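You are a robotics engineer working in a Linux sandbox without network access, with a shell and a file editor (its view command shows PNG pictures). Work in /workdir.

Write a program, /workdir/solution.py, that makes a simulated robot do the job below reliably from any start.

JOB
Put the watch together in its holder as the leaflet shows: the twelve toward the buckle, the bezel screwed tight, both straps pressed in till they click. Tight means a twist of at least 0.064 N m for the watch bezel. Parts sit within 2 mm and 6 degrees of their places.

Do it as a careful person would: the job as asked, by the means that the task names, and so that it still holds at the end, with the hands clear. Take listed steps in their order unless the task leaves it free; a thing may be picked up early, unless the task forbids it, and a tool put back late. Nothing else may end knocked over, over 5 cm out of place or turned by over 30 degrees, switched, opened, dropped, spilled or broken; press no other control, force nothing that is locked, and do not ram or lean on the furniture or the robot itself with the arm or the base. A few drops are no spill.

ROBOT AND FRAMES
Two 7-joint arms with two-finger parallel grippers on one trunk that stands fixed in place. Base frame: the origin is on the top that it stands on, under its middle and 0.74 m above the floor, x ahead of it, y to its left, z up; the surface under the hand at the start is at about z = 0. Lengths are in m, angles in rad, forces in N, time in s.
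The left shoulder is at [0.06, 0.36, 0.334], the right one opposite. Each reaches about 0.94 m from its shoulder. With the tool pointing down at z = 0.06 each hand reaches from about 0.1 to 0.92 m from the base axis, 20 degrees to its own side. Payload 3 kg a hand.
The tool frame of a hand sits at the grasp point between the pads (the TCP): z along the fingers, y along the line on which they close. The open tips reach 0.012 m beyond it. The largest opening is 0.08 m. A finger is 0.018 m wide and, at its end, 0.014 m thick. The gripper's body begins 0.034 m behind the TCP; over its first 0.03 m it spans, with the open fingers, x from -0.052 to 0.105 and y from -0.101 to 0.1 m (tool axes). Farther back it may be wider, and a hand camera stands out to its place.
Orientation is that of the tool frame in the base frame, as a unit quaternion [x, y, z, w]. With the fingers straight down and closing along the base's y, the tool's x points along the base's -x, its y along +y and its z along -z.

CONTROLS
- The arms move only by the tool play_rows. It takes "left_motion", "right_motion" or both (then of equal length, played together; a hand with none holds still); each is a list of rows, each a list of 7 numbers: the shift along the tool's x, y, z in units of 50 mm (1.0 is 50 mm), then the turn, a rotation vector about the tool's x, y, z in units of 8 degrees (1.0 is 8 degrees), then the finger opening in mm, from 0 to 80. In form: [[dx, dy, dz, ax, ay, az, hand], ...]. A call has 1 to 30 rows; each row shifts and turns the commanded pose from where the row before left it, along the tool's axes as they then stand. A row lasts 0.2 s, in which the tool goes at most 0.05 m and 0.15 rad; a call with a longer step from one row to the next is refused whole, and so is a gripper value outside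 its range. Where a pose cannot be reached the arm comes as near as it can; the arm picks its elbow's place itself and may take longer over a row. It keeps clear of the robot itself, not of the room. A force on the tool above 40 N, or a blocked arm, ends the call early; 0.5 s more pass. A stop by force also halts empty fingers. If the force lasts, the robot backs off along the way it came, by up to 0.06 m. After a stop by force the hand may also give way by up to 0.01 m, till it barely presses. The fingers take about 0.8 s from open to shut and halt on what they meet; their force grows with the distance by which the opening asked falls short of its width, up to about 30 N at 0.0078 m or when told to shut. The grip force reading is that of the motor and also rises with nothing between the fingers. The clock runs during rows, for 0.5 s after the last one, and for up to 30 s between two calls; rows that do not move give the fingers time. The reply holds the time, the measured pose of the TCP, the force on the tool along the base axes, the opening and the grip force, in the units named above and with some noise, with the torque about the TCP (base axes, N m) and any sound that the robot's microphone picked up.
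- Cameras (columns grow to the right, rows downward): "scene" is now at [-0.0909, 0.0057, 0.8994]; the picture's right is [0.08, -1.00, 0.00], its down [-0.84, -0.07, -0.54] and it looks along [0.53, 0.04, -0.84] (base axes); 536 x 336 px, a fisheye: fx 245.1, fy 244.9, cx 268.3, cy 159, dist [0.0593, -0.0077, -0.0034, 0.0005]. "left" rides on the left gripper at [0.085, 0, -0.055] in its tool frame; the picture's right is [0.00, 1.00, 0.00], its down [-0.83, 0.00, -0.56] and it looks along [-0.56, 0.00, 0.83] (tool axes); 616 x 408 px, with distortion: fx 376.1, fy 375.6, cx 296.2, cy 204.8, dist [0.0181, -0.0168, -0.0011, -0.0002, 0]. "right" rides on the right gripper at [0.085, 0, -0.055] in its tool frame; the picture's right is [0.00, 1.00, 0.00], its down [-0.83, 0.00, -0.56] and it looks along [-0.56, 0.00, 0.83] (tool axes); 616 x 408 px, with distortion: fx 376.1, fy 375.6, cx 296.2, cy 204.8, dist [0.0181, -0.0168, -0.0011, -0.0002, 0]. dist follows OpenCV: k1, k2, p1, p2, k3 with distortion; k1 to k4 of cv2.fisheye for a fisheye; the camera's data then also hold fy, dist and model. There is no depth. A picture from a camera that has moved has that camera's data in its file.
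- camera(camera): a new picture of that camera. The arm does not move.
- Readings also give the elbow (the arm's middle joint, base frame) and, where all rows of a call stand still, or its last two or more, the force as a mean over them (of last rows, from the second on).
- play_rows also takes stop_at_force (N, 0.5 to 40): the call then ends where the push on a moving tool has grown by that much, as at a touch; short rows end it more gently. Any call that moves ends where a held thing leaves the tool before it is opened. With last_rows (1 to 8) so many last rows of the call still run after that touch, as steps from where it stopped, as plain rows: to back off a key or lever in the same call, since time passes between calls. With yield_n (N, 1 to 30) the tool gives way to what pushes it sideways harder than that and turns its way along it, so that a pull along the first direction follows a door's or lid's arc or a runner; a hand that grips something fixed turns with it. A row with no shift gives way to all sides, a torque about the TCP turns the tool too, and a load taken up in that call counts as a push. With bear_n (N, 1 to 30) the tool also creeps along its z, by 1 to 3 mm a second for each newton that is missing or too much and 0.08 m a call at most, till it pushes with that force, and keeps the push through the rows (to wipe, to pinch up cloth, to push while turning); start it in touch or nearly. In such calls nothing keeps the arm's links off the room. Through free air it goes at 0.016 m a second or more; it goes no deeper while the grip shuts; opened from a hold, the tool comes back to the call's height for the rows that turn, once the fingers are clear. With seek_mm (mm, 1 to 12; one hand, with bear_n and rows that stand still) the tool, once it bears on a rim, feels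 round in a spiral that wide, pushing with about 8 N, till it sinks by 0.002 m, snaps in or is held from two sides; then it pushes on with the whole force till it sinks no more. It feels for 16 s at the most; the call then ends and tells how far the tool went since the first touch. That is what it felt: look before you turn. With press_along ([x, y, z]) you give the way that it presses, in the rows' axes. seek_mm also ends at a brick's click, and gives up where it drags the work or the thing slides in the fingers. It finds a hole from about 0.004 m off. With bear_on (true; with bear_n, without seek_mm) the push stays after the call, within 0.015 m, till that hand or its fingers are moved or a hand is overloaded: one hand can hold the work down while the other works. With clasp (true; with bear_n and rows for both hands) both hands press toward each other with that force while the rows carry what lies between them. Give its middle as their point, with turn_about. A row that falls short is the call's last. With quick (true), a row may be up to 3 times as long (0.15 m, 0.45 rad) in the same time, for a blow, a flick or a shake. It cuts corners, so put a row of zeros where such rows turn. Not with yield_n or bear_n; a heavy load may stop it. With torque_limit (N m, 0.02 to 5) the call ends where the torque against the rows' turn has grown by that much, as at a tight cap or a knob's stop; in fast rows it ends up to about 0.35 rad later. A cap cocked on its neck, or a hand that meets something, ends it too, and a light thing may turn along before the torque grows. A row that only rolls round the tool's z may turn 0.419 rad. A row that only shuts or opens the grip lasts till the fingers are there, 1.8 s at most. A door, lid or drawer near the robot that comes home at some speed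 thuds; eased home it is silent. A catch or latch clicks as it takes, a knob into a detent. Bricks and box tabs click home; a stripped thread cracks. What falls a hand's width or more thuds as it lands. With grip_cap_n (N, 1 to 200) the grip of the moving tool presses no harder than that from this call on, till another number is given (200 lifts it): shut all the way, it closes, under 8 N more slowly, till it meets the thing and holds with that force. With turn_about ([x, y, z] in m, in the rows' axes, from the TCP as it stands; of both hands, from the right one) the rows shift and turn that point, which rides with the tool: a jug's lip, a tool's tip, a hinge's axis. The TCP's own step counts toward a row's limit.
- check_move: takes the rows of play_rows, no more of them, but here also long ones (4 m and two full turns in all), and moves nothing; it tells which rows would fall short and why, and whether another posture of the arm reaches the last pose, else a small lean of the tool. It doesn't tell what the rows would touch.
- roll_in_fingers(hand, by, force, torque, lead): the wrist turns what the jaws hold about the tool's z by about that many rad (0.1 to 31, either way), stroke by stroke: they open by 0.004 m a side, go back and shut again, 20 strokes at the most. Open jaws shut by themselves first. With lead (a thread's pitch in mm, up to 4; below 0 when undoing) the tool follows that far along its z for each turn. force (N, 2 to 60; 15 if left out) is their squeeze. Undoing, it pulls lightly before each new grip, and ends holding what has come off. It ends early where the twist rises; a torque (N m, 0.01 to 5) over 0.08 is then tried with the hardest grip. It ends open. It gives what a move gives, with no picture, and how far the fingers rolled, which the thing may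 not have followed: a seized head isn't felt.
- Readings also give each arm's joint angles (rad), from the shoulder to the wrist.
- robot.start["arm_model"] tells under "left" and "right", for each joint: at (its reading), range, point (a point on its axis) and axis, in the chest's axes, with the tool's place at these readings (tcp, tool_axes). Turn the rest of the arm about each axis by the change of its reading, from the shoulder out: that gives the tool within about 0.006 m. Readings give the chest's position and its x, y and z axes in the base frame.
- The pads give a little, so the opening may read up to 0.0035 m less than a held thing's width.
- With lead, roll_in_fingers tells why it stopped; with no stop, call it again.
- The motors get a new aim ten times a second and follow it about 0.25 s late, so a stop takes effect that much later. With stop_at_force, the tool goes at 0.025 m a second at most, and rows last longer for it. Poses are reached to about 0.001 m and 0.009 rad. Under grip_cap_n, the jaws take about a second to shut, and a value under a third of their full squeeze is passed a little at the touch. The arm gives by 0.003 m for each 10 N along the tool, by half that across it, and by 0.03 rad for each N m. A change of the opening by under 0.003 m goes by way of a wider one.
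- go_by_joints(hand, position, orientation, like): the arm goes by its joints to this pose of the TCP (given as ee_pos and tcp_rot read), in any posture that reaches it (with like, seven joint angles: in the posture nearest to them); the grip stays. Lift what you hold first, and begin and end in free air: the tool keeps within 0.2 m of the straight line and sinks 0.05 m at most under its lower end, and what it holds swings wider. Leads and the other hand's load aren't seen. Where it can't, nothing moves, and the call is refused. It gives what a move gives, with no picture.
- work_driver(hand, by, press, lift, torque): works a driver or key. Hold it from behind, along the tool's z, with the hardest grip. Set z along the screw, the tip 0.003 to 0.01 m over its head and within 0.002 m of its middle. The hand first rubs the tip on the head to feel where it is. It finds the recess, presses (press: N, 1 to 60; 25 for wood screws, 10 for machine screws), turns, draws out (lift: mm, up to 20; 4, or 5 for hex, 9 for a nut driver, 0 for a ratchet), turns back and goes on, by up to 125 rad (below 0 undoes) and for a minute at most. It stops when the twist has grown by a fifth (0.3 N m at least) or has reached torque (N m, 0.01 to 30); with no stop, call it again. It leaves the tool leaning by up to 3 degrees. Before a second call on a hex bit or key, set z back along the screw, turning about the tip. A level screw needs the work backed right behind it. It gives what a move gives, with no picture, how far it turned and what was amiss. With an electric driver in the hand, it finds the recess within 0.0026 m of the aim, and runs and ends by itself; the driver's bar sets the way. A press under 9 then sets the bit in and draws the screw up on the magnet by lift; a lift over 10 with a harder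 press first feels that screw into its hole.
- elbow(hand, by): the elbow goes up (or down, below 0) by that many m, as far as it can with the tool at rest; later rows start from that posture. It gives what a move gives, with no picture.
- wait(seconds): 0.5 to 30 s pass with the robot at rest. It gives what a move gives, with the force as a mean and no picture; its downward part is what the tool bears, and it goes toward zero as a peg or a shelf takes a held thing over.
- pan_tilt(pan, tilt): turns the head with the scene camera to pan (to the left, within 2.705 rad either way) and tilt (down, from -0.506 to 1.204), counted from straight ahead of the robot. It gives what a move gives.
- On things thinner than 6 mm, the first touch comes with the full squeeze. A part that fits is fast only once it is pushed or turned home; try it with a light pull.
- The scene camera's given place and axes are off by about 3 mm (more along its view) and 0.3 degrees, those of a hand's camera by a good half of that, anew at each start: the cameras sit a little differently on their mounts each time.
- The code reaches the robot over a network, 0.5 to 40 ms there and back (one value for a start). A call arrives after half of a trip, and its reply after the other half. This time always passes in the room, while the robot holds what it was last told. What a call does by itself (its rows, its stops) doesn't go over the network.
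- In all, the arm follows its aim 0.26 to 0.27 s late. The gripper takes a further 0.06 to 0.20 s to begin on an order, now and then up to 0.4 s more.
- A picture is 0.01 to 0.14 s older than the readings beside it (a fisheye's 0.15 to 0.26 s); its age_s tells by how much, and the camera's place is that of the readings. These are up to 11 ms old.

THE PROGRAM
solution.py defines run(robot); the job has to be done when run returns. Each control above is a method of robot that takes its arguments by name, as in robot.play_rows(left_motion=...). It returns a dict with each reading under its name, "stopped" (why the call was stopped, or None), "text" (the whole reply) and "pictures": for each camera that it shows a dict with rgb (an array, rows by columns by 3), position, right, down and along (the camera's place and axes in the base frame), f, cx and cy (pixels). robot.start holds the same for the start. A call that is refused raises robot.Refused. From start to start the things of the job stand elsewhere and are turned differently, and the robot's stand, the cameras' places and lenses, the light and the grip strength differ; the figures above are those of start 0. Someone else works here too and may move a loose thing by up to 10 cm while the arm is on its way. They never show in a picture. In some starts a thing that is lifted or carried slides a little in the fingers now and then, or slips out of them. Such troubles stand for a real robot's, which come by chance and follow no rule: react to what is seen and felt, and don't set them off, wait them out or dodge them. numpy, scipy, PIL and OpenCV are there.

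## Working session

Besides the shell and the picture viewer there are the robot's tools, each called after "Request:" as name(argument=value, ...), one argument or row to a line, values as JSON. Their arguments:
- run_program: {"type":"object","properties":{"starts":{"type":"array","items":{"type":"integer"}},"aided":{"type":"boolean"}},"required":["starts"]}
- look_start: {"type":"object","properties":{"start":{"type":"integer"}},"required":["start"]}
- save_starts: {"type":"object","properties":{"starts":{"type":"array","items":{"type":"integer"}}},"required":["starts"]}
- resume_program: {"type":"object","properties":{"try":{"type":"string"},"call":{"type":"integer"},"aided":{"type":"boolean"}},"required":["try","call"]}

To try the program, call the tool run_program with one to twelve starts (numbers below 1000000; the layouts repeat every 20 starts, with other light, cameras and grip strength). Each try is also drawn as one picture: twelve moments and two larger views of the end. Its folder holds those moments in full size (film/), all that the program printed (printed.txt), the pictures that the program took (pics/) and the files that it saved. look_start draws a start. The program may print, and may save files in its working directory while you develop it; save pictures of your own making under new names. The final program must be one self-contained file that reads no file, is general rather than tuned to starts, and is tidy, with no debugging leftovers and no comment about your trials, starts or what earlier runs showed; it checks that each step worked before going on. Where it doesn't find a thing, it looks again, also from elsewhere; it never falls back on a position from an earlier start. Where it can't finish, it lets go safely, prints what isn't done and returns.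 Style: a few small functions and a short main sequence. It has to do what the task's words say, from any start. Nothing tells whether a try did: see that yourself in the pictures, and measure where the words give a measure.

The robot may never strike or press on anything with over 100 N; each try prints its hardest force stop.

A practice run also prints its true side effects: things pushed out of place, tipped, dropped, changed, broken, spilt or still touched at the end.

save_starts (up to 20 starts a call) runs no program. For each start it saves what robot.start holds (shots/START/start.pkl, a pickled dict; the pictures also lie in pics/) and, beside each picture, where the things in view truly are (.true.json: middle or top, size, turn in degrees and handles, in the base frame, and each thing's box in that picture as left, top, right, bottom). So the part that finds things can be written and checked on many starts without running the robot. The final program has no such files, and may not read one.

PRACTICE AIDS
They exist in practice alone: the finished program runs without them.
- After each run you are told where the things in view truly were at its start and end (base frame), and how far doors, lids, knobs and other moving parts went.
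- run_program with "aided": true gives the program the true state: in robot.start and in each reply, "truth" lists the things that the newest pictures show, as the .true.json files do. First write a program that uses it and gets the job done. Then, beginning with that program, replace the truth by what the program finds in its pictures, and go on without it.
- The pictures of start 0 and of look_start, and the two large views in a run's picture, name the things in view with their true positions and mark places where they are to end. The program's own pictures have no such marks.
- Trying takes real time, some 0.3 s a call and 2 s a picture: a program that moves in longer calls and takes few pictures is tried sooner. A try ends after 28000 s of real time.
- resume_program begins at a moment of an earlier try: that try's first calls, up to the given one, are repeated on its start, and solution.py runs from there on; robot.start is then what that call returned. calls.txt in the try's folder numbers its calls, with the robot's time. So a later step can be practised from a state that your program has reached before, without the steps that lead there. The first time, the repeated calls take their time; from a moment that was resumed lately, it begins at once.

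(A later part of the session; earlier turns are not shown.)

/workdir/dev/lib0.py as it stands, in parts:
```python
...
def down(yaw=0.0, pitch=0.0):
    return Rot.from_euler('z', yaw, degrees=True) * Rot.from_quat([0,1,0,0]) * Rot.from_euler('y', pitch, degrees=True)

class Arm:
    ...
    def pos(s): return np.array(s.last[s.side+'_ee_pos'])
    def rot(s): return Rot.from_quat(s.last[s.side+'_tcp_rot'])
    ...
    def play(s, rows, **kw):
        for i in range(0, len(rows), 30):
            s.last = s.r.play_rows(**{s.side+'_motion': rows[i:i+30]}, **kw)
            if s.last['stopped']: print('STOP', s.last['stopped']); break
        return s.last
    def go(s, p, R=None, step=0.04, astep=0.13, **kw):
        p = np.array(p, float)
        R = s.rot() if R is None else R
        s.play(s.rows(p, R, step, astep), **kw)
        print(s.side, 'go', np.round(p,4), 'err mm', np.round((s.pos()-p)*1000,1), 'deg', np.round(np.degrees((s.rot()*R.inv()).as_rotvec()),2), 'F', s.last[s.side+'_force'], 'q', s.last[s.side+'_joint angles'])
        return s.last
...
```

```bash
cd /workdir; cat $(ls -d runs/* | tail -1)/printed.txt
```

```text
left go [0.4  0.4  0.35] err mm [-2.4 -1.   0.2] deg [-0.23 -0.11  0.  ] F [-0.3, -0.8, 1.0] q [-0.033, -0.681, -0.075, 2.653, -0.047, 1.168, -0.073]
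right go [ 0.3  -0.2   0.33] err mm [-1.3  2.2 -1.5] deg [ 0.   -0.11  0.  ] F [0.3, 0.0, 0.2] q [0.37, -0.88, 0.208, 2.813, 0.171, 1.203, 0.442]
right go [0.236 0.    0.1  ] err mm [ 0.6 -1.8  1.8] deg [-0.11  0.    0.11] F [-0.9, 0.6, -0.3] q [0.354, 0.099, 0.717, 2.724, -0.195, 0.349, 1.253]
    still 7.3 [ 0.8 -1.9  1.7] [0. 0. 0.] [1.1, 0.3, 0.6] [-0.01, 0.0, 0.0]
    still 8.5 [ 0.8 -1.9  1.7] [0. 0. 0.] [0.3, 0.3, -0.3] [-0.01, -0.01, 0.01]
    wait 10.0 [ 0.8 -1.9  1.7] [0. 0. 0.] [1.4, 1.0, 1.0] [0.01, 0.0, 0.02]
    corr 11.2 [ 0.6  0.1 -0.4] [0. 0. 0.] [0.6, 1.1, 0.0] [-0.02, -0.02, -0.02]
    corr 12.3 [-0.3 -0.  -0.5] [0. 0. 0.] [1.1, -0.6, 0.0] [0.01, -0.01, 0.01]
    corr 13.4 [ 0.6 -0.1  0.8] [0. 0. 0.] [-0.4, -0.8, -0.5] [0.05, 0.02, -0.02]
    corr 14.6 [ 0.8  0.  -0.4] [0. 0. 0.] [-0.3, -0.5, 0.3] [-0.01, -0.03, -0.04]
    step .2mm 15.8 [-0.3 -0.2 -0.5] [0. 0. 0.] [0.3, 0.5, 0.5] [0.01, 0.0, 0.03]
    step .2mm 16.9 [-0.3 -0.2 -0.5] [0. 0. 0.] [0.6, 0.2, -0.1] [0.01, 0.01, 0.0]
    step .2mm 18.1 [-0.3 -0.2 -0.5] [0. 0. 0.] [0.0, -0.6, -0.6] [0.0, 0.0, -0.05]
    step .2mm 19.2 [-1.2 -0.2 -0.5] [0. 0. 0.] [-0.5, 0.0, -0.8] [-0.01, -0.02, 0.04]
    step .2mm 20.4 [-1.2 -0.3 -0.5] [0. 0. 0.] [-0.5, -0.4, 0.3] [0.0, -0.02, -0.01]
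    step .2mm 21.5 [-1.2 -0.3 -0.5] [0. 0. 0.] [0.4, -0.1, 0.7] [-0.05, -0.02, 0.0]
    step .2mm 22.6 [-1.2 -1.1 -0.6] [0. 0. 0.] [-0.4, 0.6, 0.1] [-0.01, 0.03, -0.03]
    step .2mm 23.8 [-1.2 -1.2 -0.6] [0. 0. 0.] [0.3, -0.1, 0.4] [0.02, 0.0, -0.01]
    step -.2mm 25.0 [-1.4 -0.3 -0.7] [0. 0. 0.] [-0.2, 0.3, -0.5] [-0.03, -0.01, 0.01]
    step -.2mm 26.1 [-1.4 -0.3 -0.7] [0. 0. 0.] [0.0, -0.4, 1.6] [0.0, 0.01, -0.02]
    step -.2mm 27.3 [-1.4 -0.3 -0.7] [0. 0. 0.] [-0.1, 0.5, 0.1] [-0.01, 0.02, -0.02]
    step -.2mm 28.4 [-1.4 -0.3 -0.7] [0. 0. 0.] [0.4, 0.5, -0.3] [0.01, -0.02, -0.01]
    step -.2mm 29.6 [-1.4 -0.3 -0.7] [0. 0. 0.] [-0.6, 0.2, -0.1] [-0.01, 0.0, 0.01]
    step -.2mm 30.7 [-1.4 -0.3 -0.7] [0. 0. 0.] [-0.3, 0.6, -0.2] [0.01, 0.01, -0.01]
    step -.2mm 31.9 [-0.2 -0.1 -0.6] [0. 0. 0.] [0.2, -0.3, -0.1] [-0.02, 0.03, -0.03]
    step -.2mm 33.0 [-0.2 -0.1 -0.5] [0. 0. 0.] [0.7, 1.0, 0.2] [0.01, -0.04, -0.01]
right go [0.243 0.165 0.08 ] err mm [ 1.  -2.  -1.8] deg [-0.23 -0.04 -0.08] F [0.2, 0.1, 0.1] q [0.632, 0.539, 0.572, 2.169, -0.538, 0.578, 1.251]
    still 35.7 [ 0.9 -2.2 -1.8] [ 0.02 -0.11 -0.19] [0.6, -0.3, 0.1] [-0.03, 0.01, -0.02]
    still 36.9 [ 0.9 -2.2 -1.8] [ 0.02 -0.11 -0.19] [-0.4, 0.9, -0.7] [0.02, 0.04, -0.02]
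    wait 38.4 [ 0.9 -2.2 -1.8] [ 0.02 -0.11 -0.19] [0.3, -0.3, -0.6] [-0.01, -0.03, 0.01]
    corr 39.5 [-0.6  0.9  0.5] [0.   0.   0.28] [-0.6, 0.4, -0.3] [0.02, 0.0, 0.0]
    corr 40.7 [-0.3  0.   0.5] [ 0.02 -0.11 -0.19] [0.6, 0.6, -0.1] [-0.05, -0.03, -0.02]
    corr 41.8 [-0.9 -0.1  0.8] [0.07 0.25 0.15] [-0.3, -0.5, 0.2] [0.03, -0.03, -0.01]
    corr 43.0 [ 0.2 -0.8  0.7] [0.07 0.25 0.15] [-0.8, 0.2, 0.0] [0.01, -0.03, -0.03]
    step .2mm 44.1 [ 0.2 -0.8  0.7] [0.07 0.25 0.15] [-1.4, -0.5, 0.3] [0.0, 0.0, 0.0]
    step .2mm 45.3 [-1.1 -0.9  0.5] [0.07 0.25 0.15] [0.8, 0.8, 0.3] [-0.05, -0.01, -0.02]
    step .2mm 46.5 [-1.   0.   0.4] [0.07 0.25 0.15] [1.4, -0.1, -0.6] [-0.02, 0.05, 0.03]
    step .2mm 47.6 [-1.   0.   0.4] [0.07 0.25 0.15] [-0.3, -0.2, 0.3] [0.01, -0.02, 0.02]
    step .2mm 48.8 [-1.   0.   0.4] [0.07 0.25 0.15] [0.4, -0.5, 0.1] [0.05, 0.0, 0.05]
    step .2mm 49.9 [-1.   0.   0.4] [0.07 0.25 0.15] [-0.5, -0.1, 0.5] [-0.02, 0.0, 0.03]
    step .2mm 51.1 [-1.   0.   0.4] [0.07 0.25 0.15] [-0.2, 0.6, 0.1] [0.0, 0.01, 0.0]
    step .2mm 52.2 [-1.   0.   0.4] [0.07 0.25 0.15] [0.2, -0.1, 0.0] [-0.02, 0.0, 0.01]
    step -.2mm 53.4 [-1.   0.   0.4] [0.07 0.25 0.15] [-0.7, 0.0, -0.4] [0.01, 0.03, -0.01]
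    step -.2mm 54.5 [-0.9 -0.1 -0.6] [0.07 0.25 0.15] [0.1, 0.4, -0.9] [0.0, -0.03, -0.05]
    step -.2mm 55.7 [-0.9 -0.1 -0.6] [0.07 0.25 0.15] [-0.7, -0.2, -0.3] [-0.03, 0.0, -0.01]
    step -.2mm 56.8 [-0.9 -0.1 -0.6] [0.07 0.25 0.15] [-0.2, -0.4, 0.4] [0.02, 0.03, -0.01]
    step -.2mm 58.0 [-1.1  1.  -0.5] [0.07 0.25 0.15] [0.2, 0.5, 1.2] [0.02, -0.01, 0.03]
    step -.2mm 59.1 [ 0.1  1.1 -0.6] [0.07 0.25 0.15] [-0.8, -0.3, 0.3] [0.0, 0.04, 0.0]
    step -.2mm 60.3 [ 0.1  1.2 -0.5] [0.07 0.25 0.15] [0.7, -0.3, 0.3] [0.0, -0.02, -0.04]
    step -.2mm 61.4 [ 0.1  1.2 -0.5] [0.07 0.25 0.15] [-0.3, -0.3, 0.6] [-0.01, 0.02, -0.02]
right go [0.236 0.    0.07 ] err mm [-1.1 -1.1 -0.6] deg [ 0.06 -0.1   0.  ] F [0.4, -0.7, -0.1] q [0.26, 0.274, 0.724, 2.681, -0.634, 0.309, 0.527]
    still 64.3 [-1.3 -1.3 -0.8] [-0.1  -0.06 -0.25] [-0.4, 0.0, 0.3] [0.0, 0.0, 0.01]
    still 65.5 [-1.3 -1.3 -0.8] [-0.1  -0.06 -0.25] [-0.1, -0.1, 0.2] [-0.03, 0.0, 0.02]
    wait 67.0 [-1.3 -1.3 -0.8] [-0.1  -0.06 -0.25] [-0.5, 0.2, 0.5] [-0.03, -0.01, 0.01]
    corr 68.2 [ 0.5 -0.   1.1] [-0.1  -0.06 -0.25] [-0.4, -0.5, -0.5] [0.01, 0.0, 0.0]
    corr 69.3 [ 0.3  0.  -0.1] [-0.1  -0.06  0.26] [0.5, 0.7, 0.3] [0.02, 0.0, -0.01]
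    corr 70.5 [1.3 0.  0. ] [-0.1  -0.06  0.26] [0.1, -0.1, 0.3] [-0.01, -0.01, 0.01]
    corr 71.6 [0.  0.6 0. ] [ 0.35  0.07 -0.16] [0.3, -0.1, 0.1] [0.01, 0.02, 0.01]
    step .2mm 72.8 [0.  0.6 0. ] [ 0.35  0.07 -0.16] [-0.5, -0.9, -0.2] [-0.01, -0.01, -0.02]
    step .2mm 73.9 [0.  0.6 0. ] [ 0.35  0.07 -0.16] [-0.4, 0.0, -0.6] [0.0, -0.02, 0.0]
    step .2mm 75.0 [ 0.  -0.5  0. ] [ 0.35  0.07 -0.16] [0.2, -0.9, -0.4] [0.0, -0.03, 0.02]
    step .2mm 76.2 [ 0.  -0.5 -0.1] [ 0.35  0.07 -0.16] [-1.1, -0.4, 0.0] [0.02, -0.03, 0.0]
    step .2mm 77.3 [-1.1  0.4  0. ] [ 0.35  0.07 -0.16] [0.0, 0.3, -0.6] [0.04, -0.01, -0.02]
    step .2mm 78.5 [-1.1  0.4  0. ] [ 0.35  0.07 -0.16] [-0.3, -1.1, 0.2] [0.01, 0.0, -0.03]
    step .2mm 79.7 [-1.  -0.5 -0.1] [ 0.35  0.07 -0.16] [-0.3, -0.1, 0.1] [0.0, 0.02, 0.05]
    step .2mm 80.8 [-1.  -0.5 -0.1] [ 0.35  0.07 -0.16] [0.8, 0.3, 0.1] [0.01, -0.01, 0.0]
    step -.2mm 82.0 [-0.9 -0.4  0.9] [ 0.35  0.07 -0.16] [-0.1, 0.1, 0.2] [0.02, 0.0, 0.0]
    step -.2mm 83.1 [-0.9 -0.4  1. ] [ 0.35  0.07 -0.16] [-0.2, -0.1, -0.9] [-0.01, 0.0, 0.03]
    step -.2mm 84.2 [-0.9 -0.4  1. ] [ 0.35  0.07 -0.16] [-1.4, -0.6, 0.7] [0.02, 0.01, -0.01]
    step -.2mm 85.4 [-1.2  0.5  1. ] [ 0.35  0.07 -0.16] [0.3, 0.2, 0.5] [0.01, 0.02, 0.03]
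    step -.2mm 86.5 [-2.2  0.4  0. ] [ 0.35  0.07 -0.16] [-0.3, -0.1, 0.2] [0.01, 0.03, -0.01]
    step -.2mm 87.7 [-2.2  0.4  0. ] [ 0.35  0.07 -0.16] [0.3, 1.6, 0.8] [0.03, 0.04, 0.0]
    step -.2mm 88.8 [-2.2  0.4  0. ] [ 0.35  0.07 -0.16] [-0.8, 0.3, 0.2] [0.02, 0.0, 0.04]
    step -.2mm 90.0 [-1.   1.5  0.7] [ 0.35  0.07 -0.16] [0.7, 1.0, -1.4] [0.0, 0.0, -0.01]
t: 90.0
left_ee_pos: [0.3983, 0.3984, 0.3504]
left_tcp_rot: [0.0, 1.0, 0.0, 0.0]
left_force: [0.2, 0.7, 0.1]
left_mean force: [0.22, -0.17, -0.12]
left_ft_torque: [-0.02, -0.01, 0.0]
left_opening: 0.0801
left_finger_force: 0.2
left_joint angles: [-0.033, -0.677, -0.072, 2.649, -0.049, 1.169, -0.07]
left_elbow: [-0.0742, 0.364, 0.6318]
right_ee_pos: [0.235, 0.0015, 0.0707]
right_tcp_rot: [-0.499, 0.867, 0.003, 0.001]
right_force: [0.7, 1.0, -1.4]
right_mean force: [0.17, -0.16, -0.35]
right_ft_torque: [0.0, 0.0, -0.01]
right_opening: 0.0801
right_finger_force: 0.0
right_joint angles: [0.257, 0.272, 0.731, 2.677, -0.621, 0.309, 0.524]
right_elbow: [0.1856, -0.2712, 0.6209]
right joints allow a turn about the tool's z of: [2.793, -4.538]
chest position: [0.0, 0.0001, 0.334]
chest axes: [[1.0, 0.0, 0.0], [0.0, 1.0, 0.0], [0.0, 0.0, 1.0]]
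head pan, tilt: [0.082, 1.005]
{'stopped': None, 'text': 'right hand would fall short: row 8, 9 (row 8: joint 1, 4 at its end (1 is at the shoulder); short by 0.023 m and 0.105 rad; no clear posture reaches the last pose from here; it does with the tool turned by [-0.262, 0.0, 0.0] rad about the base axes)', 'right hand would fall short': 'row 8, 9 (row 8: joint 1, 4 at its end (1 is at the shoulder); short by 0.023 m and 0.105 rad; no clear posture reaches the last pose from here; it does with the tool turned by [-0.262, 0.0, 0.0] rad about the base axes)', 'truth': [{'name': 'watch movement', 'centre': [0.303, 0.1, 0.026], 'size': [0.036, 0.036, 0.005], 'yaw': -115.0, 'tilt': 0, 'foot_top_z': [0.023, 0.028]}, {'name': 'watch bezel', 'centre': [0.243, -0.168, 0.027], 'size': [0.048, 0.048, 0.008], 'yaw': -90.0, 'tilt': 0, 'foot_top_z': [0.023, 0.03]}, {'name': 'buckle strap', 'centre': [0.367, -0.113, 0.024], 'size': [0.09, 0.025, 0.006], 'yaw': -90.0, 'tilt': 0, 'foot_top_z': [0.021, 0.027]}, {'name': 'long watch strap', 'centre': [0.367, 0.111, 0.023], 'size': [0.107, 0.022, 0.005], 'yaw': -90.0, 'tilt': 0, 'foot_top_z': [0.021, 0.026]}, {'name': 'open watch case', 'centre': [0.236, 0.0, 0.035], 'size': [0.061, 0.05, 0.012], 'yaw': -90.0, 'tilt': 0, 'foot_top_z': [0.029, 0.041]}, {'name': 'watch board', 'centre': [0.288, 0.0, 0.018], 'size': [0.42, 0.22, 0.035], 'yaw': -90.0, 'tilt': 0, 'foot_top_z': [0.0, 0.035]}, {'name': 'watch leaflet', 'centre': [0.549, -0.047, 0.133], 'size': [0.42, 0.193, 0.265], 'yaw': -81.0, 'tilt': 0, 'foot_top_z': [0.0, 0.265]}], 'pictures': {}}
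```

```bash
cd /workdir; cat dev/lib0.py > solution.py; cat >> solution.py <<'EOF'

def run(robot):
    L = Arm(robot, 'left'); A = Arm(robot, 'right')
    L.go([0.4, 0.4, 0.35], down(0))
    A.go([0.3, -0.2, 0.33], down(0))
    still = lambda n: [[0,0,0,0,0,0,A.grip]]*n
    p = np.array([0.236,0,0.10]); R = down(0)
    A.go(p, R); A.go(p, R)
    def series(tag, rowsets, **kw):
        P = []
        for rows in rowsets:
            A.play(rows+still(1), **kw)
            P.append([*((A.pos()-p)*1000), *np.degrees((A.rot()*R.inv()).as_rotvec())])
        P = np.array(P)
        print(tag)
        for k in range(6): print('  ', 'xyzabc'[k], ' '.join(f'{v:4.1f}' for v in P[:,k]))
    series('0.1 x', [[[0.002,0,0,0,0,0,80]]]*40)
    series('tiny', [[[1e-6,0,0,0,0,0,80]]]*25)
    series('+-1', [[[0,0.02,0,0,0,0,80]], [[0,-0.02,0,0,0,0,80]]]*12)
    series('+-1 in a call', [[[0,0.02,0,0,0,0,80], [0,-0.02,0,0,0,0,80]]]*20)
    series('+-20', [[[0,0.4,0,0,0,0,80]], [[0,-0.4,0,0,0,0,80]]]*10)
    series('0.1 x saf', [[[-0.002,0,0,0,0,0,80]]]*25, stop_at_force=10)
    series('0.1 x yield', [[[-0.002,0,0,0,0,0,80]]]*25, yield_n=10)
    series('yaw .1', [[[0,0,0,0,0,0.1/8,80]]]*25)
EOF
```

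```text
(no output)
```

Request:
run_program(
  starts=[0],
)

```text
start 0: the program ran to its end; ended at 205 s after 208 calls; force stops 0; side effects: none; picture: runs/006_start0/film.png
truly, at the start (base frame, m): watch movement middle [0.303, 0.1, 0.026], turned -115.0 degrees; watch bezel middle [0.243, -0.168, 0.027], turned -90.0 degrees; buckle strap middle [0.367, -0.113, 0.024], turned -90.0 degrees; long watch strap middle [0.367, 0.111, 0.023], turned -90.0 degrees; watch leaflet middle [0.549, -0.047, 0.133], turned -81.0 degrees
truly, at the end (base frame, m): watch movement middle [0.303, 0.1, 0.026], turned -115.0 degrees; dial rim middle [0.303, -0.1, 0.024], turned -90.0 degrees; watch glass middle [0.313, 0.0, 0.024], turned -90.0 degrees; buckle strap middle [0.367, -0.113, 0.024], turned -90.0 degrees; long watch strap middle [0.367, 0.111, 0.023], turned -90.0 degrees; open watch case middle [0.236, 0.0, 0.035], turned -90.0 degrees; watch board middle [0.288, 0.0, 0.018], turned -90.0 degrees; watch leaflet middle [0.549, -0.047, 0.133], turned -81.0 degrees
  0.0  0.0  0.0  0.0  0.0
   c  0.0  0.0  0.0  0.0  0.0  0.0  0.0  0.0  0.0  0.0  0.0  0.0  0.0  0.0  0.0  0.0  0.0  0.0  0.0  0.0
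0.1 x saf
   x -2.3 -3.3 -3.2 -3.2 -2.5 -2.5 -3.3 -3.3 -2.3 -2.0 -2.0 -2.0 -2.5 -2.5 -2.5 -2.2 -2.4 -2.5 -1.2 -1.2 -1.2 -1.2 -1.2 -1.2 -1.2
   y -0.0 -0.1 -0.1 -0.1 -0.9 -0.9  0.1  0.1  0.1 -0.9 -0.9 -0.9 -0.2 -0.2 -0.2 -0.9 -1.1 -1.1 -0.8 -0.8 -0.8 -0.8 -0.8 -0.8 -0.8
   z -0.5 -0.6 -1.5 -1.5 -0.7 -0.7 -0.6 -0.6 -0.6 -0.9 -0.9 -0.9 -0.6 -0.6 -0.6 -1.9 -1.0 -1.0 -0.8 -0.8 -0.7 -0.8 -0.8 -0.8 -0.8
   a  0.0  0.0  0.0  0.0  0.0  0.0  0.0  0.0  0.0  0.0  0.0  0.0  0.0  0.0  0.0  0.0  0.0  0.0  0.0  0.0  0.0  0.0  0.0  0.0  0.0
   b  0.0  0.0  0.0  0.0  0.0  0.0  0.0  0.0  0.0  0.0  0.0  0.0  0.0  0.0  0.0  0.0  0.0  0.0  0.0  0.0  0.0  0.0  0.0  0.0  0.0
   c  0.0  0.0  0.0  0.0  0.0  0.0  0.0  0.0  0.0  0.0  0.0  0.0  0.0  0.0  0.0  0.0  0.0  0.0  0.0  0.0  0.0  0.0  0.0  0.0  0.0
0.1 x yield
   x -1.2 -1.2 -1.2 -1.2 -1.2 -1.2 -0.8 -0.8 -0.8 -0.8  0.2  0.1  0.1  0.1  0.1  0.1  0.1  0.1  0.1  0.1  1.0  1.0  1.0  1.0  1.0
   y -0.8 -0.8 -0.8 -0.8 -0.8 -0.8 -1.3 -1.3 -1.3 -1.3 -1.2 -1.2 -1.2 -1.2 -1.2 -1.2 -1.2 -1.2 -1.2 -1.2 -1.1 -1.1 -1.1 -1.1 -1.1
   z -0.8 -0.8 -0.8 -0.8 -0.8 -0.8 -0.8 -0.8 -0.8 -0.8 -0.9 -0.9 -0.9 -0.9 -0.9 -0.9 -0.9 -0.9 -0.9 -0.9 -0.9 -0.9 -0.9 -0.9 -0.9
   a  0.0  0.0  0.0  0.0  0.0  0.0  0.0  0.0  0.0  0.0  0.0  0.0  0.0  0.0  0.0  0.0  0.0  0.0  0.0  0.0  0.0  0.0  0.0  0.0  0.0
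   b  0.0  0.0  0.0  0.0  0.0  0.0  0.0  0.0  0.0  0.0  0.0  0.0  0.0  0.0  0.0  0.0  0.0  0.0  0.0  0.0  0.0  0.0  0.0  0.0  0.0
   c  0.0  0.0  0.0  0.0  0.0  0.0  0.0  0.0  0.0  0.0  0.0  0.0  0.0  0.0  0.0  0.0  0.0  0.0  0.0  0.0  0.0  0.0  0.0  0.0  0.0
yaw .1
   x  1.0  0.1  0.1  1.0  1.2  1.2  1.2  1.2  1.2  1.2  0.9  0.9  1.0  1.1  1.0  1.1  1.0  1.0  1.0  0.9  0.9  0.9  0.9  0.9  0.9
   y -1.1 -1.0 -1.0 -0.8 -2.2 -2.1 -2.1 -2.1 -2.1 -2.3 -2.0 -2.0 -2.3 -0.9 -2.1 -1.1 -1.1 -1.1 -1.1 -1.1 -1.1 -1.0 -1.0 -1.0 -1.0
   z -0.9 -1.0 -1.0 -1.1 -0.9 -0.9 -0.9 -0.9 -0.9 -0.2 -1.3 -1.3 -0.3 -0.4 -1.5 -0.6 -0.6 -0.6 -0.6 -1.6 -1.6 -0.4 -0.4 -0.4 -0.4
   a  0.0  0.0  0.0  0.0  0.0  0.0  0.0  0.0  0.0  0.0  0.0  0.0  0.0  0.0  0.0  0.0  0.0  0.0  0.0  0.0  0.0  0.0  0.0  0.0  0.0
   b  0.0  0.0  0.0  0.0  0.0  0.0  0.0  0.0  0.0  0.0  0.0  0.0  0.0  0.0  0.0  0.0  0.0  0.0  0.0  0.0  0.0  0.0  0.0  0.0  0.0
   c  0.0  0.0 -0.5 -0.5 -0.5 -0.5 -0.5 -1.0 -1.0 -1.0 -1.0 -1.0 -1.5 -1.5 -1.5 -1.5 -1.5 -1.9 -1.9 -1.9 -1.9 -1.9 -2.5 -2.5 -2.5
```

```bash
cd /workdir; cat $(ls -d runs/* | tail -1)/printed.txt
```

```text
left go [0.4  0.4  0.35] err mm [-2.4 -1.   0.2] deg [-0.23 -0.11  0.  ] F [-0.3, -0.8, 1.0] q [-0.033, -0.681, -0.075, 2.653, -0.047, 1.168, -0.073]
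right go [ 0.3  -0.2   0.33] err mm [-1.3  2.2 -1.5] deg [ 0.   -0.11  0.  ] F [0.3, 0.0, 0.2] q [0.37, -0.88, 0.208, 2.813, 0.171, 1.203, 0.442]
right go [0.236 0.    0.1  ] err mm [ 0.6 -1.8  1.8] deg [-0.11  0.    0.11] F [-0.9, 0.6, -0.3] q [0.354, 0.099, 0.717, 2.724, -0.195, 0.349, 1.253]
right go [0.236 0.    0.1  ] err mm [ 0.9 -0.4 -0.8] deg [0. 0. 0.] F [1.1, 0.3, 0.6] q [0.361, 0.115, 0.705, 2.719, -0.223, 0.342, 1.274]
0.1 x
   x  0.7  0.7  0.7  0.7  0.7  0.7  0.7  0.7 -0.4 -0.4 -0.4  0.7 -0.3 -0.4 -0.3 -0.3 -0.3 -0.3 -1.3 -1.3 -1.3 -1.3 -1.4 -1.3 -2.4 -2.4 -3.2 -3.3 -3.3 -3.3 -3.4 -3.4 -3.4 -3.4 -3.4 -2.1 -2.1 -3.6 -3.5 -4.4
   y -0.4 -0.4 -0.4 -0.4 -0.4 -0.4 -0.4 -0.4 -0.7 -0.6 -0.7 -1.5 -1.6 -0.8 -0.8 -0.8 -0.8 -0.8 -0.6 -0.6 -0.6 -0.6  0.2 -0.8 -0.9 -0.9 -1.0 -2.0 -2.0 -2.0 -1.0 -1.0 -1.0 -1.0 -1.0 -0.9 -0.9 -0.9 -1.0 -1.0
   z -0.8 -0.8 -0.8 -0.8 -0.8 -0.8 -0.8 -0.8 -0.8 -0.8 -0.8 -1.1 -1.0 -1.1 -1.1 -1.1 -1.1 -1.1 -0.9 -0.9 -0.9 -0.9 -0.9 -1.0 -1.1 -1.2 -0.3 -0.3 -0.3 -0.3 -0.3 -0.3 -0.3 -0.3 -0.3 -0.5 -0.5 -1.4 -1.4 -1.3
   a  0.0  0.0  0.0  0.0  0.0  0.0  0.0  0.0  0.0  0.0  0.0  0.0  0.0  0.0  0.0  0.0  0.0  0.0  0.0  0.0  0.0  0.0  0.0  0.0  0.0  0.0  0.0  0.0  0.0  0.0  0.0  0.0  0.0  0.0  0.0  0.0  0.0  0.0  0.0  0.0
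   b  0.0  0.0  0.0  0.0  0.0  0.0  0.0  0.0  0.0  0.0  0.0  0.0  0.0  0.0  0.0  0.0  0.0  0.0  0.0  0.0  0.0  0.0  0.0  0.0  0.0  0.0  0.0  0.0  0.0  0.0  0.0  0.0  0.0  0.0  0.0  0.0  0.0  0.0  0.0  0.0
   c  0.0  0.0  0.0  0.0  0.0  0.0  0.0  0.0  0.0  0.0  0.0  0.0  0.0  0.0  0.0  0.0  0.0  0.0  0.0  0.0  0.0  0.0  0.0  0.0  0.0  0.0  0.0  0.0  0.0  0.0  0.0  0.0  0.0  0.0  0.0  0.0  0.0  0.0  0.0  0.0
tiny
   x -4.3 -4.3 -4.3 -4.3 -4.3 -4.3 -4.3 -4.3 -4.3 -4.3 -4.3 -4.3 -4.3 -4.3 -4.3 -4.3 -4.3 -4.3 -4.3 -4.3 -4.3 -4.3 -4.3 -4.3 -4.3
   y -1.0 -1.0 -1.0 -1.0 -1.1 -1.0 -1.1 -1.1 -1.0 -1.0 -1.1 -1.1 -1.0 -1.0 -1.0 -1.1 -1.1 -1.1 -1.0 -1.0 -1.0 -1.0 -1.0 -1.1 -1.0
   z -1.3 -1.3 -1.3 -1.3 -1.3 -1.3 -1.3 -1.3 -1.3 -1.3 -1.3 -1.3 -1.3 -1.3 -1.3 -1.3 -1.3 -1.3 -1.3 -1.3 -1.3 -1.3 -1.3 -1.3 -1.3
   a  0.0  0.0  0.0  0.0  0.0  0.0  0.0  0.0  0.0  0.0  0.0  0.0  0.0  0.0  0.0  0.0  0.0  0.0  0.0  0.0  0.0  0.0  0.0  0.0  0.0
   b  0.0  0.0  0.0  0.0  0.0  0.0  0.0  0.0  0.0  0.0  0.0  0.0  0.0  0.0  0.0  0.0  0.0  0.0  0.0  0.0  0.0  0.0  0.0  0.0  0.0
   c  0.0  0.0  0.0  0.0  0.0  0.0  0.0  0.0  0.0  0.0  0.0  0.0  0.0  0.0  0.0  0.0  0.0  0.0  0.0  0.0  0.0  0.0  0.0  0.0  0.0
+-1
   x -4.2 -4.2 -3.5 -3.3 -3.5 -3.3 -3.4 -2.9 -3.0 -3.0 -3.1 -2.8 -3.1 -2.5 -3.5 -3.4 -3.5 -3.3 -3.4 -4.5 -3.4 -3.4 -3.3 -3.4
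   y -0.1 -0.6  0.6 -0.2  0.7 -1.3 -0.5 -1.0  0.0 -0.9  0.1 -0.8  0.6 -0.1  1.0 -0.1  0.9 -0.0  1.0 -0.2 -0.2 -0.2  0.5 -0.6
   z -1.5 -1.0 -1.0 -0.9 -1.0 -1.2 -1.1 -1.1 -1.2 -0.4 -0.3 -1.5 -1.6 -0.9 -1.1 -1.0 -1.0 -1.2 -1.4 -1.1 -1.2 -1.2 -1.1 -1.2
   a  0.0  0.0  0.0  0.0  0.0  0.0  0.0  0.0  0.0  0.0  0.0  0.0  0.0  0.0  0.0  0.0  0.0  0.0  0.0  0.0  0.0  0.0  0.0  0.0
   b  0.0  0.0  0.0  0.0  0.0  0.0  0.0  0.0  0.0  0.0  0.0  0.0  0.0  0.0  0.0  0.0  0.0  0.0  0.0  0.0  0.0  0.0  0.0  0.0
   c  0.0  0.0  0.0  0.0  0.0  0.0  0.0  0.0  0.0  0.0  0.0  0.0  0.0  0.0  0.0  0.0  0.0  0.0  0.0  0.0  0.0  0.0  0.0  0.0
+-1 in a call
   x -3.4 -3.4 -3.1 -4.4 -4.4 -3.2 -3.0 -3.2 -3.3 -4.3 -3.2 -4.2 -4.2 -3.7 -3.9 -3.8 -3.9 -3.8 -3.5 -3.6
   y  0.0  0.0 -0.8 -0.5 -0.5 -0.4 -0.9 -1.0 -1.0 -1.0 -1.0 -0.9 -0.9 -0.5 -0.4 -0.4 -0.4  0.3 -0.9 -0.9
   z -1.2 -1.2 -1.2 -0.9 -0.9 -1.8 -1.7 -0.9 -0.9 -1.2 -0.9 -0.9 -1.0 -0.1 -1.3 -1.3 -1.4 -1.3 -0.6 -0.6
   a  0.0  0.0  0.0  0.0  0.0  0.0  0.0  0.0  0.0  0.0  0.0  0.0  0.0  0.0  0.0  0.0  0.0  0.0  0.0  0.0
   b  0.0  0.0  0.0  0.0  0.0  0.0  0.0  0.0  0.0  0.0  0.0  0.0  0.0  0.0  0.0  0.0  0.0  0.0  0.0  0.0
   c  0.0  0.0  0.0  0.0  0.0  0.0  0.0  0.0  0.0  0.0  0.0  0.0  0.0  0.0  0.0  0.0  0.0  0.0  0.0  0.0
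+-20
   x -2.4 -3.3 -2.5 -2.4 -2.3 -1.7 -3.4 -2.9 -2.3 -1.6 -2.2 -3.3 -5.1 -4.3 -3.9 -2.0 -2.4 -3.4 -2.1 -2.1
   y 19.7 -0.6 18.7 -0.8 19.0 -0.2 19.6 -0.2 20.1  0.7 19.4  0.1 20.0 -0.1 19.6 -1.7 18.9 -0.9 19.7 -0.0
   z -2.3 -1.6 -1.2 -1.0 -1.2 -1.4 -1.7  0.2 -1.3 -0.4 -0.2  0.0  0.6 -2.0 -0.5 -1.3 -1.8 -1.4 -0.8  0.5
   a  0.0  0.0  0.0  0.0  0.0  0.0  0.0  0.0  0.0  0.0  0.0  0.0  0.0  0.0  0.0  0.0  0.0  0.0  0.0  0.0
   b  0.0  0.0  0.0  0.0  0.0  0.0  0.0  0.0  0.0  0.0  0.0  0.0  0.0  0.0  0.0  0.0  0.0  0.0  0.0  0.0
   c  0.0  0.0  0.0  0.0  0.0  0.0  0.0  0.0  0.0  0.0  0.0  0.0  0.0  0.0  0.0  0.0  0.0  0.0  0.0  0.0
0.1 x saf
   x -2.3 -3.3 -3.2 -3.2 -2.5 -2.5 -3.3 -3.3 -2.3 -2.0 -2.0 -2.0 -2.5 -2.5 -2.5 -2.2 -2.4 -2.5 -1.2 -1.2 -1.2 -1.2 -1.2 -1.2 -1.2
   y -0.0 -0.1 -0.1 -0.1 -0.9 -0.9  0.1  0.1  0.1 -0.9 -0.9 -0.9 -0.2 -0.2 -0.2 -0.9 -1.1 -1.1 -0.8 -0.8 -0.8 -0.8 -0.8 -0.8 -0.8
   z -0.5 -0.6 -1.5 -1.5 -0.7 -0.7 -0.6 -0.6 -0.6 -0.9 -0.9 -0.9 -0.6 -0.6 -0.6 -1.9 -1.0 -1.0 -0.8 -0.8 -0.7 -0.8 -0.8 -0.8 -0.8
   a  0.0  0.0  0.0  0.0  0.0  0.0  0.0  0.0  0.0  0.0  0.0  0.0  0.0  0.0  0.0  0.0  0.0  0.0  0.0  0.0  0.0  0.0  0.0  0.0  0.0
   b  0.0  0.0  0.0  0.0  0.0  0.0  0.0  0.0  0.0  0.0  0.0  0.0  0.0  0.0  0.0  0.0  0.0  0.0  0.0  0.0  0.0  0.0  0.0  0.0  0.0
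   c  0.0  0.0  0.0  0.0  0.0  0.0  0.0  0.0  0.0  0.0  0.0  0.0  0.0  0.0  0.0  0.0  0.0  0.0  0.0  0.0  0.0  0.0  0.0  0.0  0.0
0.1 x yield
   x -1.2 -1.2 -1.2 -1.2 -1.2 -1.2 -0.8 -0.8 -0.8 -0.8  0.2  0.1  0.1  0.1  0.1  0.1  0.1  0.1  0.1  0.1  1.0  1.0  1.0  1.0  1.0
   y -0.8 -0.8 -0.8 -0.8 -0.8 -0.8 -1.3 -1.3 -1.3 -1.3 -1.2 -1.2 -1.2 -1.2 -1.2 -1.2 -1.2 -1.2 -1.2 -1.2 -1.1 -1.1 -1.1 -1.1 -1.1
   z -0.8 -0.8 -0.8 -0.8 -0.8 -0.8 -0.8 -0.8 -0.8 -0.8 -0.9 -0.9 -0.9 -0.9 -0.9 -0.9 -0.9 -0.9 -0.9 -0.9 -0.9 -0.9 -0.9 -0.9 -0.9
   a  0.0  0.0  0.0  0.0  0.0  0.0  0.0  0.0  0.0  0.0  0.0  0.0  0.0  0.0  0.0  0.0  0.0  0.0  0.0  0.0  0.0  0.0  0.0  0.0  0.0
   b  0.0  0.0  0.0  0.0  0.0  0.0  0.0  0.0  0.0  0.0  0.0  0.0  0.0  0.0  0.0  0.0  0.0  0.0  0.0  0.0  0.0  0.0  0.0  0.0  0.0
   c  0.0  0.0  0.0  0.0  0.0  0.0  0.0  0.0  0.0  0.0  0.0  0.0  0.0  0.0  0.0  0.0  0.0  0.0  0.0  0.0  0.0  0.0  0.0  0.0  0.0
yaw .1
   x  1.0  0.1  0.1  1.0  1.2  1.2  1.2  1.2  1.2  1.2  0.9  0.9  1.0  1.1  1.0  1.1  1.0  1.0  1.0  0.9  0.9  0.9  0.9  0.9  0.9
   y -1.1 -1.0 -1.0 -0.8 -2.2 -2.1 -2.1 -2.1 -2.1 -2.3 -2.0 -2.0 -2.3 -0.9 -2.1 -1.1 -1.1 -1.1 -1.1 -1.1 -1.1 -1.0 -1.0 -1.0 -1.0
   z -0.9 -1.0 -1.0 -1.1 -0.9 -0.9 -0.9 -0.9 -0.9 -0.2 -1.3 -1.3 -0.3 -0.4 -1.5 -0.6 -0.6 -0.6 -0.6 -1.6 -1.6 -0.4 -0.4 -0.4 -0.4
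   a  0.0  0.0  0.0  0.0  0.0  0.0  0.0  0.0  0.0  0.0  0.0  0.0  0.0  0.0  0.0  0.0  0.0  0.0  0.0  0.0  0.0  0.0  0.0  0.0  0.0
   b  0.0  0.0  0.0  0.0  0.0  0.0  0.0  0.0  0.0  0.0  0.0  0.0  0.0  0.0  0.0  0.0  0.0  0.0  0.0  0.0  0.0  0.0  0.0  0.0  0.0
   c  0.0  0.0 -0.5 -0.5 -0.5 -0.5 -0.5 -1.0 -1.0 -1.0 -1.0 -1.0 -1.5 -1.5 -1.5 -1.5 -1.5 -1.9 -1.9 -1.9 -1.9 -1.9 -2.5 -2.5 -2.5
```

```bash
cd /workdir; python3 - <<'EOF'
import pickle, numpy as np, cv2
from scipy.spatial.transform import Rotation as Rot
np.set_printoptions(suppress=True, linewidth=200)
tiles=[]
for i in range(20):
    s=pickle.load(open(f'shots/{i}/start.pkl','rb'))
    out=[]
    for side in ('left','right'):
        p=s['pictures'][side]; R=Rot.from_quat(s[side+'_tcp_rot'])
        out.append((np.round(R.inv().apply(p['position']-np.array(s[side+'_ee_pos']))*1000,1), np.round(R.inv().apply(p['along']),4), np.round(R.inv().apply(p['right']),4)))
    p=s['pictures']['left']; q=s['pictures']['scene']
    print(i,*out[0],*out[1],p['f'],p['cx'],p['cy'],p['dist'][0], q['f'], q['cx'], s['left_ee_pos'], s['right_ee_pos'])
    tiles.append(cv2.resize(s['pictures']['left']['rgb'][295:385,70:170],None,fx=3,fy=3))
cv2.imwrite('pics/z.png',np.vstack([np.hstack(tiles[r*5:r*5+5]) for r in range(4)])[:,:,::-1])
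EOF
```

```text
0 [ 85.5  -0.4 -56.5] [-0.5619  0.0017  0.8273] [-0.0002  1.     -0.0022] [ 85.3  -0.4 -54.9] [-0.5619  0.0019  0.8272] [ 0.      1.     -0.0023] 376.1 296.2 204.8 0.0181 245.1 268.3 [0.5067, 0.2658, 0.3564] [0.5834, -0.2128, 0.3321]
1 [ 85.1  -0.6 -56.6] [-0.5624 -0.0017  0.8269] [-0.0008  1.      0.0015] [ 84.8  -0.5 -54.8] [-0.5621 -0.0013  0.827 ] [-0.0003  1.      0.0013] 376.1 296.2 204.8 0.0181 245.1 268.3 [0.6084, 0.314, 0.2897] [0.5368, -0.2071, 0.2988]
2 [ 85.9   0.  -56.6] [-0.5628  0.0018  0.8266] [ 0.0006  1.     -0.0017] [ 85.9  -0.2 -54.9] [-0.5628  0.0017  0.8266] [ 0.0006  1.     -0.0017] 376.1 296.2 204.8 0.0181 245.1 268.3 [0.5812, 0.3086, 0.3075] [0.6213, -0.2974, 0.3102]
3 [ 85.2   0.4 -56.2] [-0.56    0.0004  0.8286] [ 0.0004  1.     -0.0003] [ 85.3   0.5 -54.9] [-0.5597  0.0006  0.8287] [ 0.0006  1.     -0.0002] 376.1 296.2 204.8 0.0181 245.1 268.3 [0.4482, 0.4924, 0.3724] [0.4839, -0.0349, 0.294]
4 [ 85.1   0.9 -56.7] [-0.562   0.0011  0.8271] [ 0.      1.     -0.0015] [ 85.3   0.8 -54.8] [-0.5619  0.0011  0.8272] [ 0.      1.     -0.0015] 376.1 296.2 204.8 0.0181 245.1 268.3 [0.4466, 0.4255, 0.354] [0.4844, -0.0271, 0.3246]
5 [ 84.8  -0.9 -56.7] [-0.5631 -0.0012  0.8264] [-0.0022  1.      0.    ] [ 84.6  -0.6 -55.2] [-0.5631 -0.0011  0.8263] [-0.0017  1.      0.0002] 376.1 296.2 204.8 0.0181 245.1 268.3 [0.4177, 0.3302, 0.3734] [0.485, -0.0136, 0.2981]
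6 [ 84.8  -0.7 -56.5] [-0.5622  0.0007  0.827 ] [ 0.0002  1.     -0.0006] [ 84.7  -0.6 -54.8] [-0.562   0.0006  0.8271] [ 0.0005  1.     -0.0004] 376.1 296.2 204.8 0.0181 245.1 268.3 [0.5536, 0.4184, 0.3699] [0.5624, -0.1503, 0.3045]
7 [ 84.7   0.  -56.2] [-0.5621  0.0006  0.8271] [-0.0009  1.     -0.0014] [ 84.3   0.2 -54.9] [-0.5623  0.0008  0.8269] [-0.0007  1.     -0.0014] 376.1 296.2 204.8 0.0181 245.1 268.3 [0.4708, 0.2502, 0.31] [0.6052, -0.2518, 0.3222]
8 [ 84.9   0.7 -56.6] [-0.5618 -0.0013  0.8272] [-0.0024  1.     -0.0001] [ 85.    0.5 -55. ] [-0.5615 -0.0012  0.8274] [-0.0023  1.     -0.0001] 376.1 296.2 204.8 0.0181 245.1 268.3 [0.4474, 0.5013, 0.3609] [0.6049, 0.0061, 0.3279]
9 [ 84.8   0.6 -56.4] [-0.562  -0.0003  0.8272] [0.0003 1.     0.0006] [ 84.9   0.7 -54.8] [-0.5619 -0.0003  0.8272] [0.0005 1.     0.0007] 376.1 296.2 204.8 0.0181 245.1 268.3 [0.5374, 0.4032, 0.2932] [0.565, -0.1424, 0.3261]
10 [ 84.4   0.2 -56. ] [-0.5626  0.0007  0.8267] [ 0.0007  1.     -0.0004] [ 84.6   0.1 -54.8] [-0.5627  0.0005  0.8266] [ 0.0005  1.     -0.0003] 376.1 296.2 204.8 0.0181 245.1 268.3 [0.3963, 0.4351, 0.3736] [0.5567, 0.058, 0.2999]
11 [ 85.7   0.1 -56.4] [-0.5618 -0.0011  0.8272] [-0.0016  1.      0.0003] [ 85.5   0.  -54.8] [-0.562  -0.0009  0.8271] [-0.0013  1.      0.0001] 376.1 296.2 204.8 0.0181 245.1 268.3 [0.4731, 0.4769, 0.29] [0.485, 0.0051, 0.3708]
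12 [ 85.4  -0.8 -56.7] [-0.5621  0.0003  0.8271] [-0.0005  1.     -0.0007] [ 85.3  -0.7 -54.6] [-0.5621 -0.0001  0.827 ] [-0.0007  1.     -0.0002] 376.1 296.2 204.8 0.0181 245.1 268.3 [0.6104, 0.3034, 0.3487] [0.6241, -0.2915, 0.3662]
13 [ 84.3  -0.2 -56.7] [-0.5624  0.0008  0.827 ] [-0.001   1.     -0.0015] [ 84.2  -0.1 -54.9] [-0.5627  0.0007  0.8267] [-0.0012  1.     -0.0016] 376.1 296.2 204.8 0.0181 245.1 268.3 [0.5227, 0.2557, 0.3606] [0.5149, -0.2142, 0.3515]
14 [ 85.    0.4 -55.8] [-0.5616 -0.0007  0.8275] [0.     1.     0.0007] [ 85.    0.6 -54.9] [-0.5617 -0.001   0.8273] [0.0001 1.     0.0013] 376.1 296.2 204.8 0.0181 245.1 268.3 [0.4093, 0.5327, 0.3058] [0.5951, 0.0468, 0.3044]
15 [ 85.8  -0.6 -56.4] [-0.5625 -0.0004  0.8268] [-0.0009  1.     -0.0001] [ 85.3  -0.6 -54.6] [-0.5626 -0.0002  0.8267] [-0.001   1.     -0.0004] 376.1 296.2 204.8 0.0181 245.1 268.3 [0.4533, 0.5226, 0.3734] [0.4785, 0.0794, 0.272]
16 [ 84.8   1.  -56.5] [-0.5621  0.0004  0.8271] [0.0006 1.     0.    ] [ 84.8   1.2 -54.7] [-0.562   0.0003  0.8272] [ 0.0005  1.     -0.0001] 376.1 296.2 204.8 0.0181 245.1 268.3 [0.5841, 0.3064, 0.3136] [0.5847, -0.2688, 0.3054]
17 [ 84.7   0.5 -56.5] [-0.5628 -0.0011  0.8266] [-0.0006  1.      0.001 ] [ 84.7   0.7 -54.7] [-0.5627 -0.0009  0.8266] [-0.0004  1.      0.0009] 376.1 296.2 204.8 0.0181 245.1 268.3 [0.5603, 0.3562, 0.3133] [0.5754, -0.1476, 0.3433]
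18 [ 84.9  -0.5 -56.4] [-0.5623 -0.0007  0.8269] [-0.0008  1.      0.0003] [ 85.2  -0.8 -54.9] [-0.5621 -0.0007  0.827 ] [-0.0007  1.      0.0003] 376.1 296.2 204.8 0.0181 245.1 268.3 [0.5298, 0.3893, 0.2947] [0.5836, -0.0945, 0.2679]
19 [ 85.6  -0.1 -56. ] [-0.5635  0.002   0.8262] [ 0.0002  1.     -0.0023] [ 85.8  -0.1 -54.9] [-0.5637  0.0021  0.826 ] [ 0.      1.     -0.0025] 376.1 296.2 204.8 0.0181 245.1 268.3 [0.515, 0.2103, 0.347] [0.506, -0.1968, 0.3344]
```

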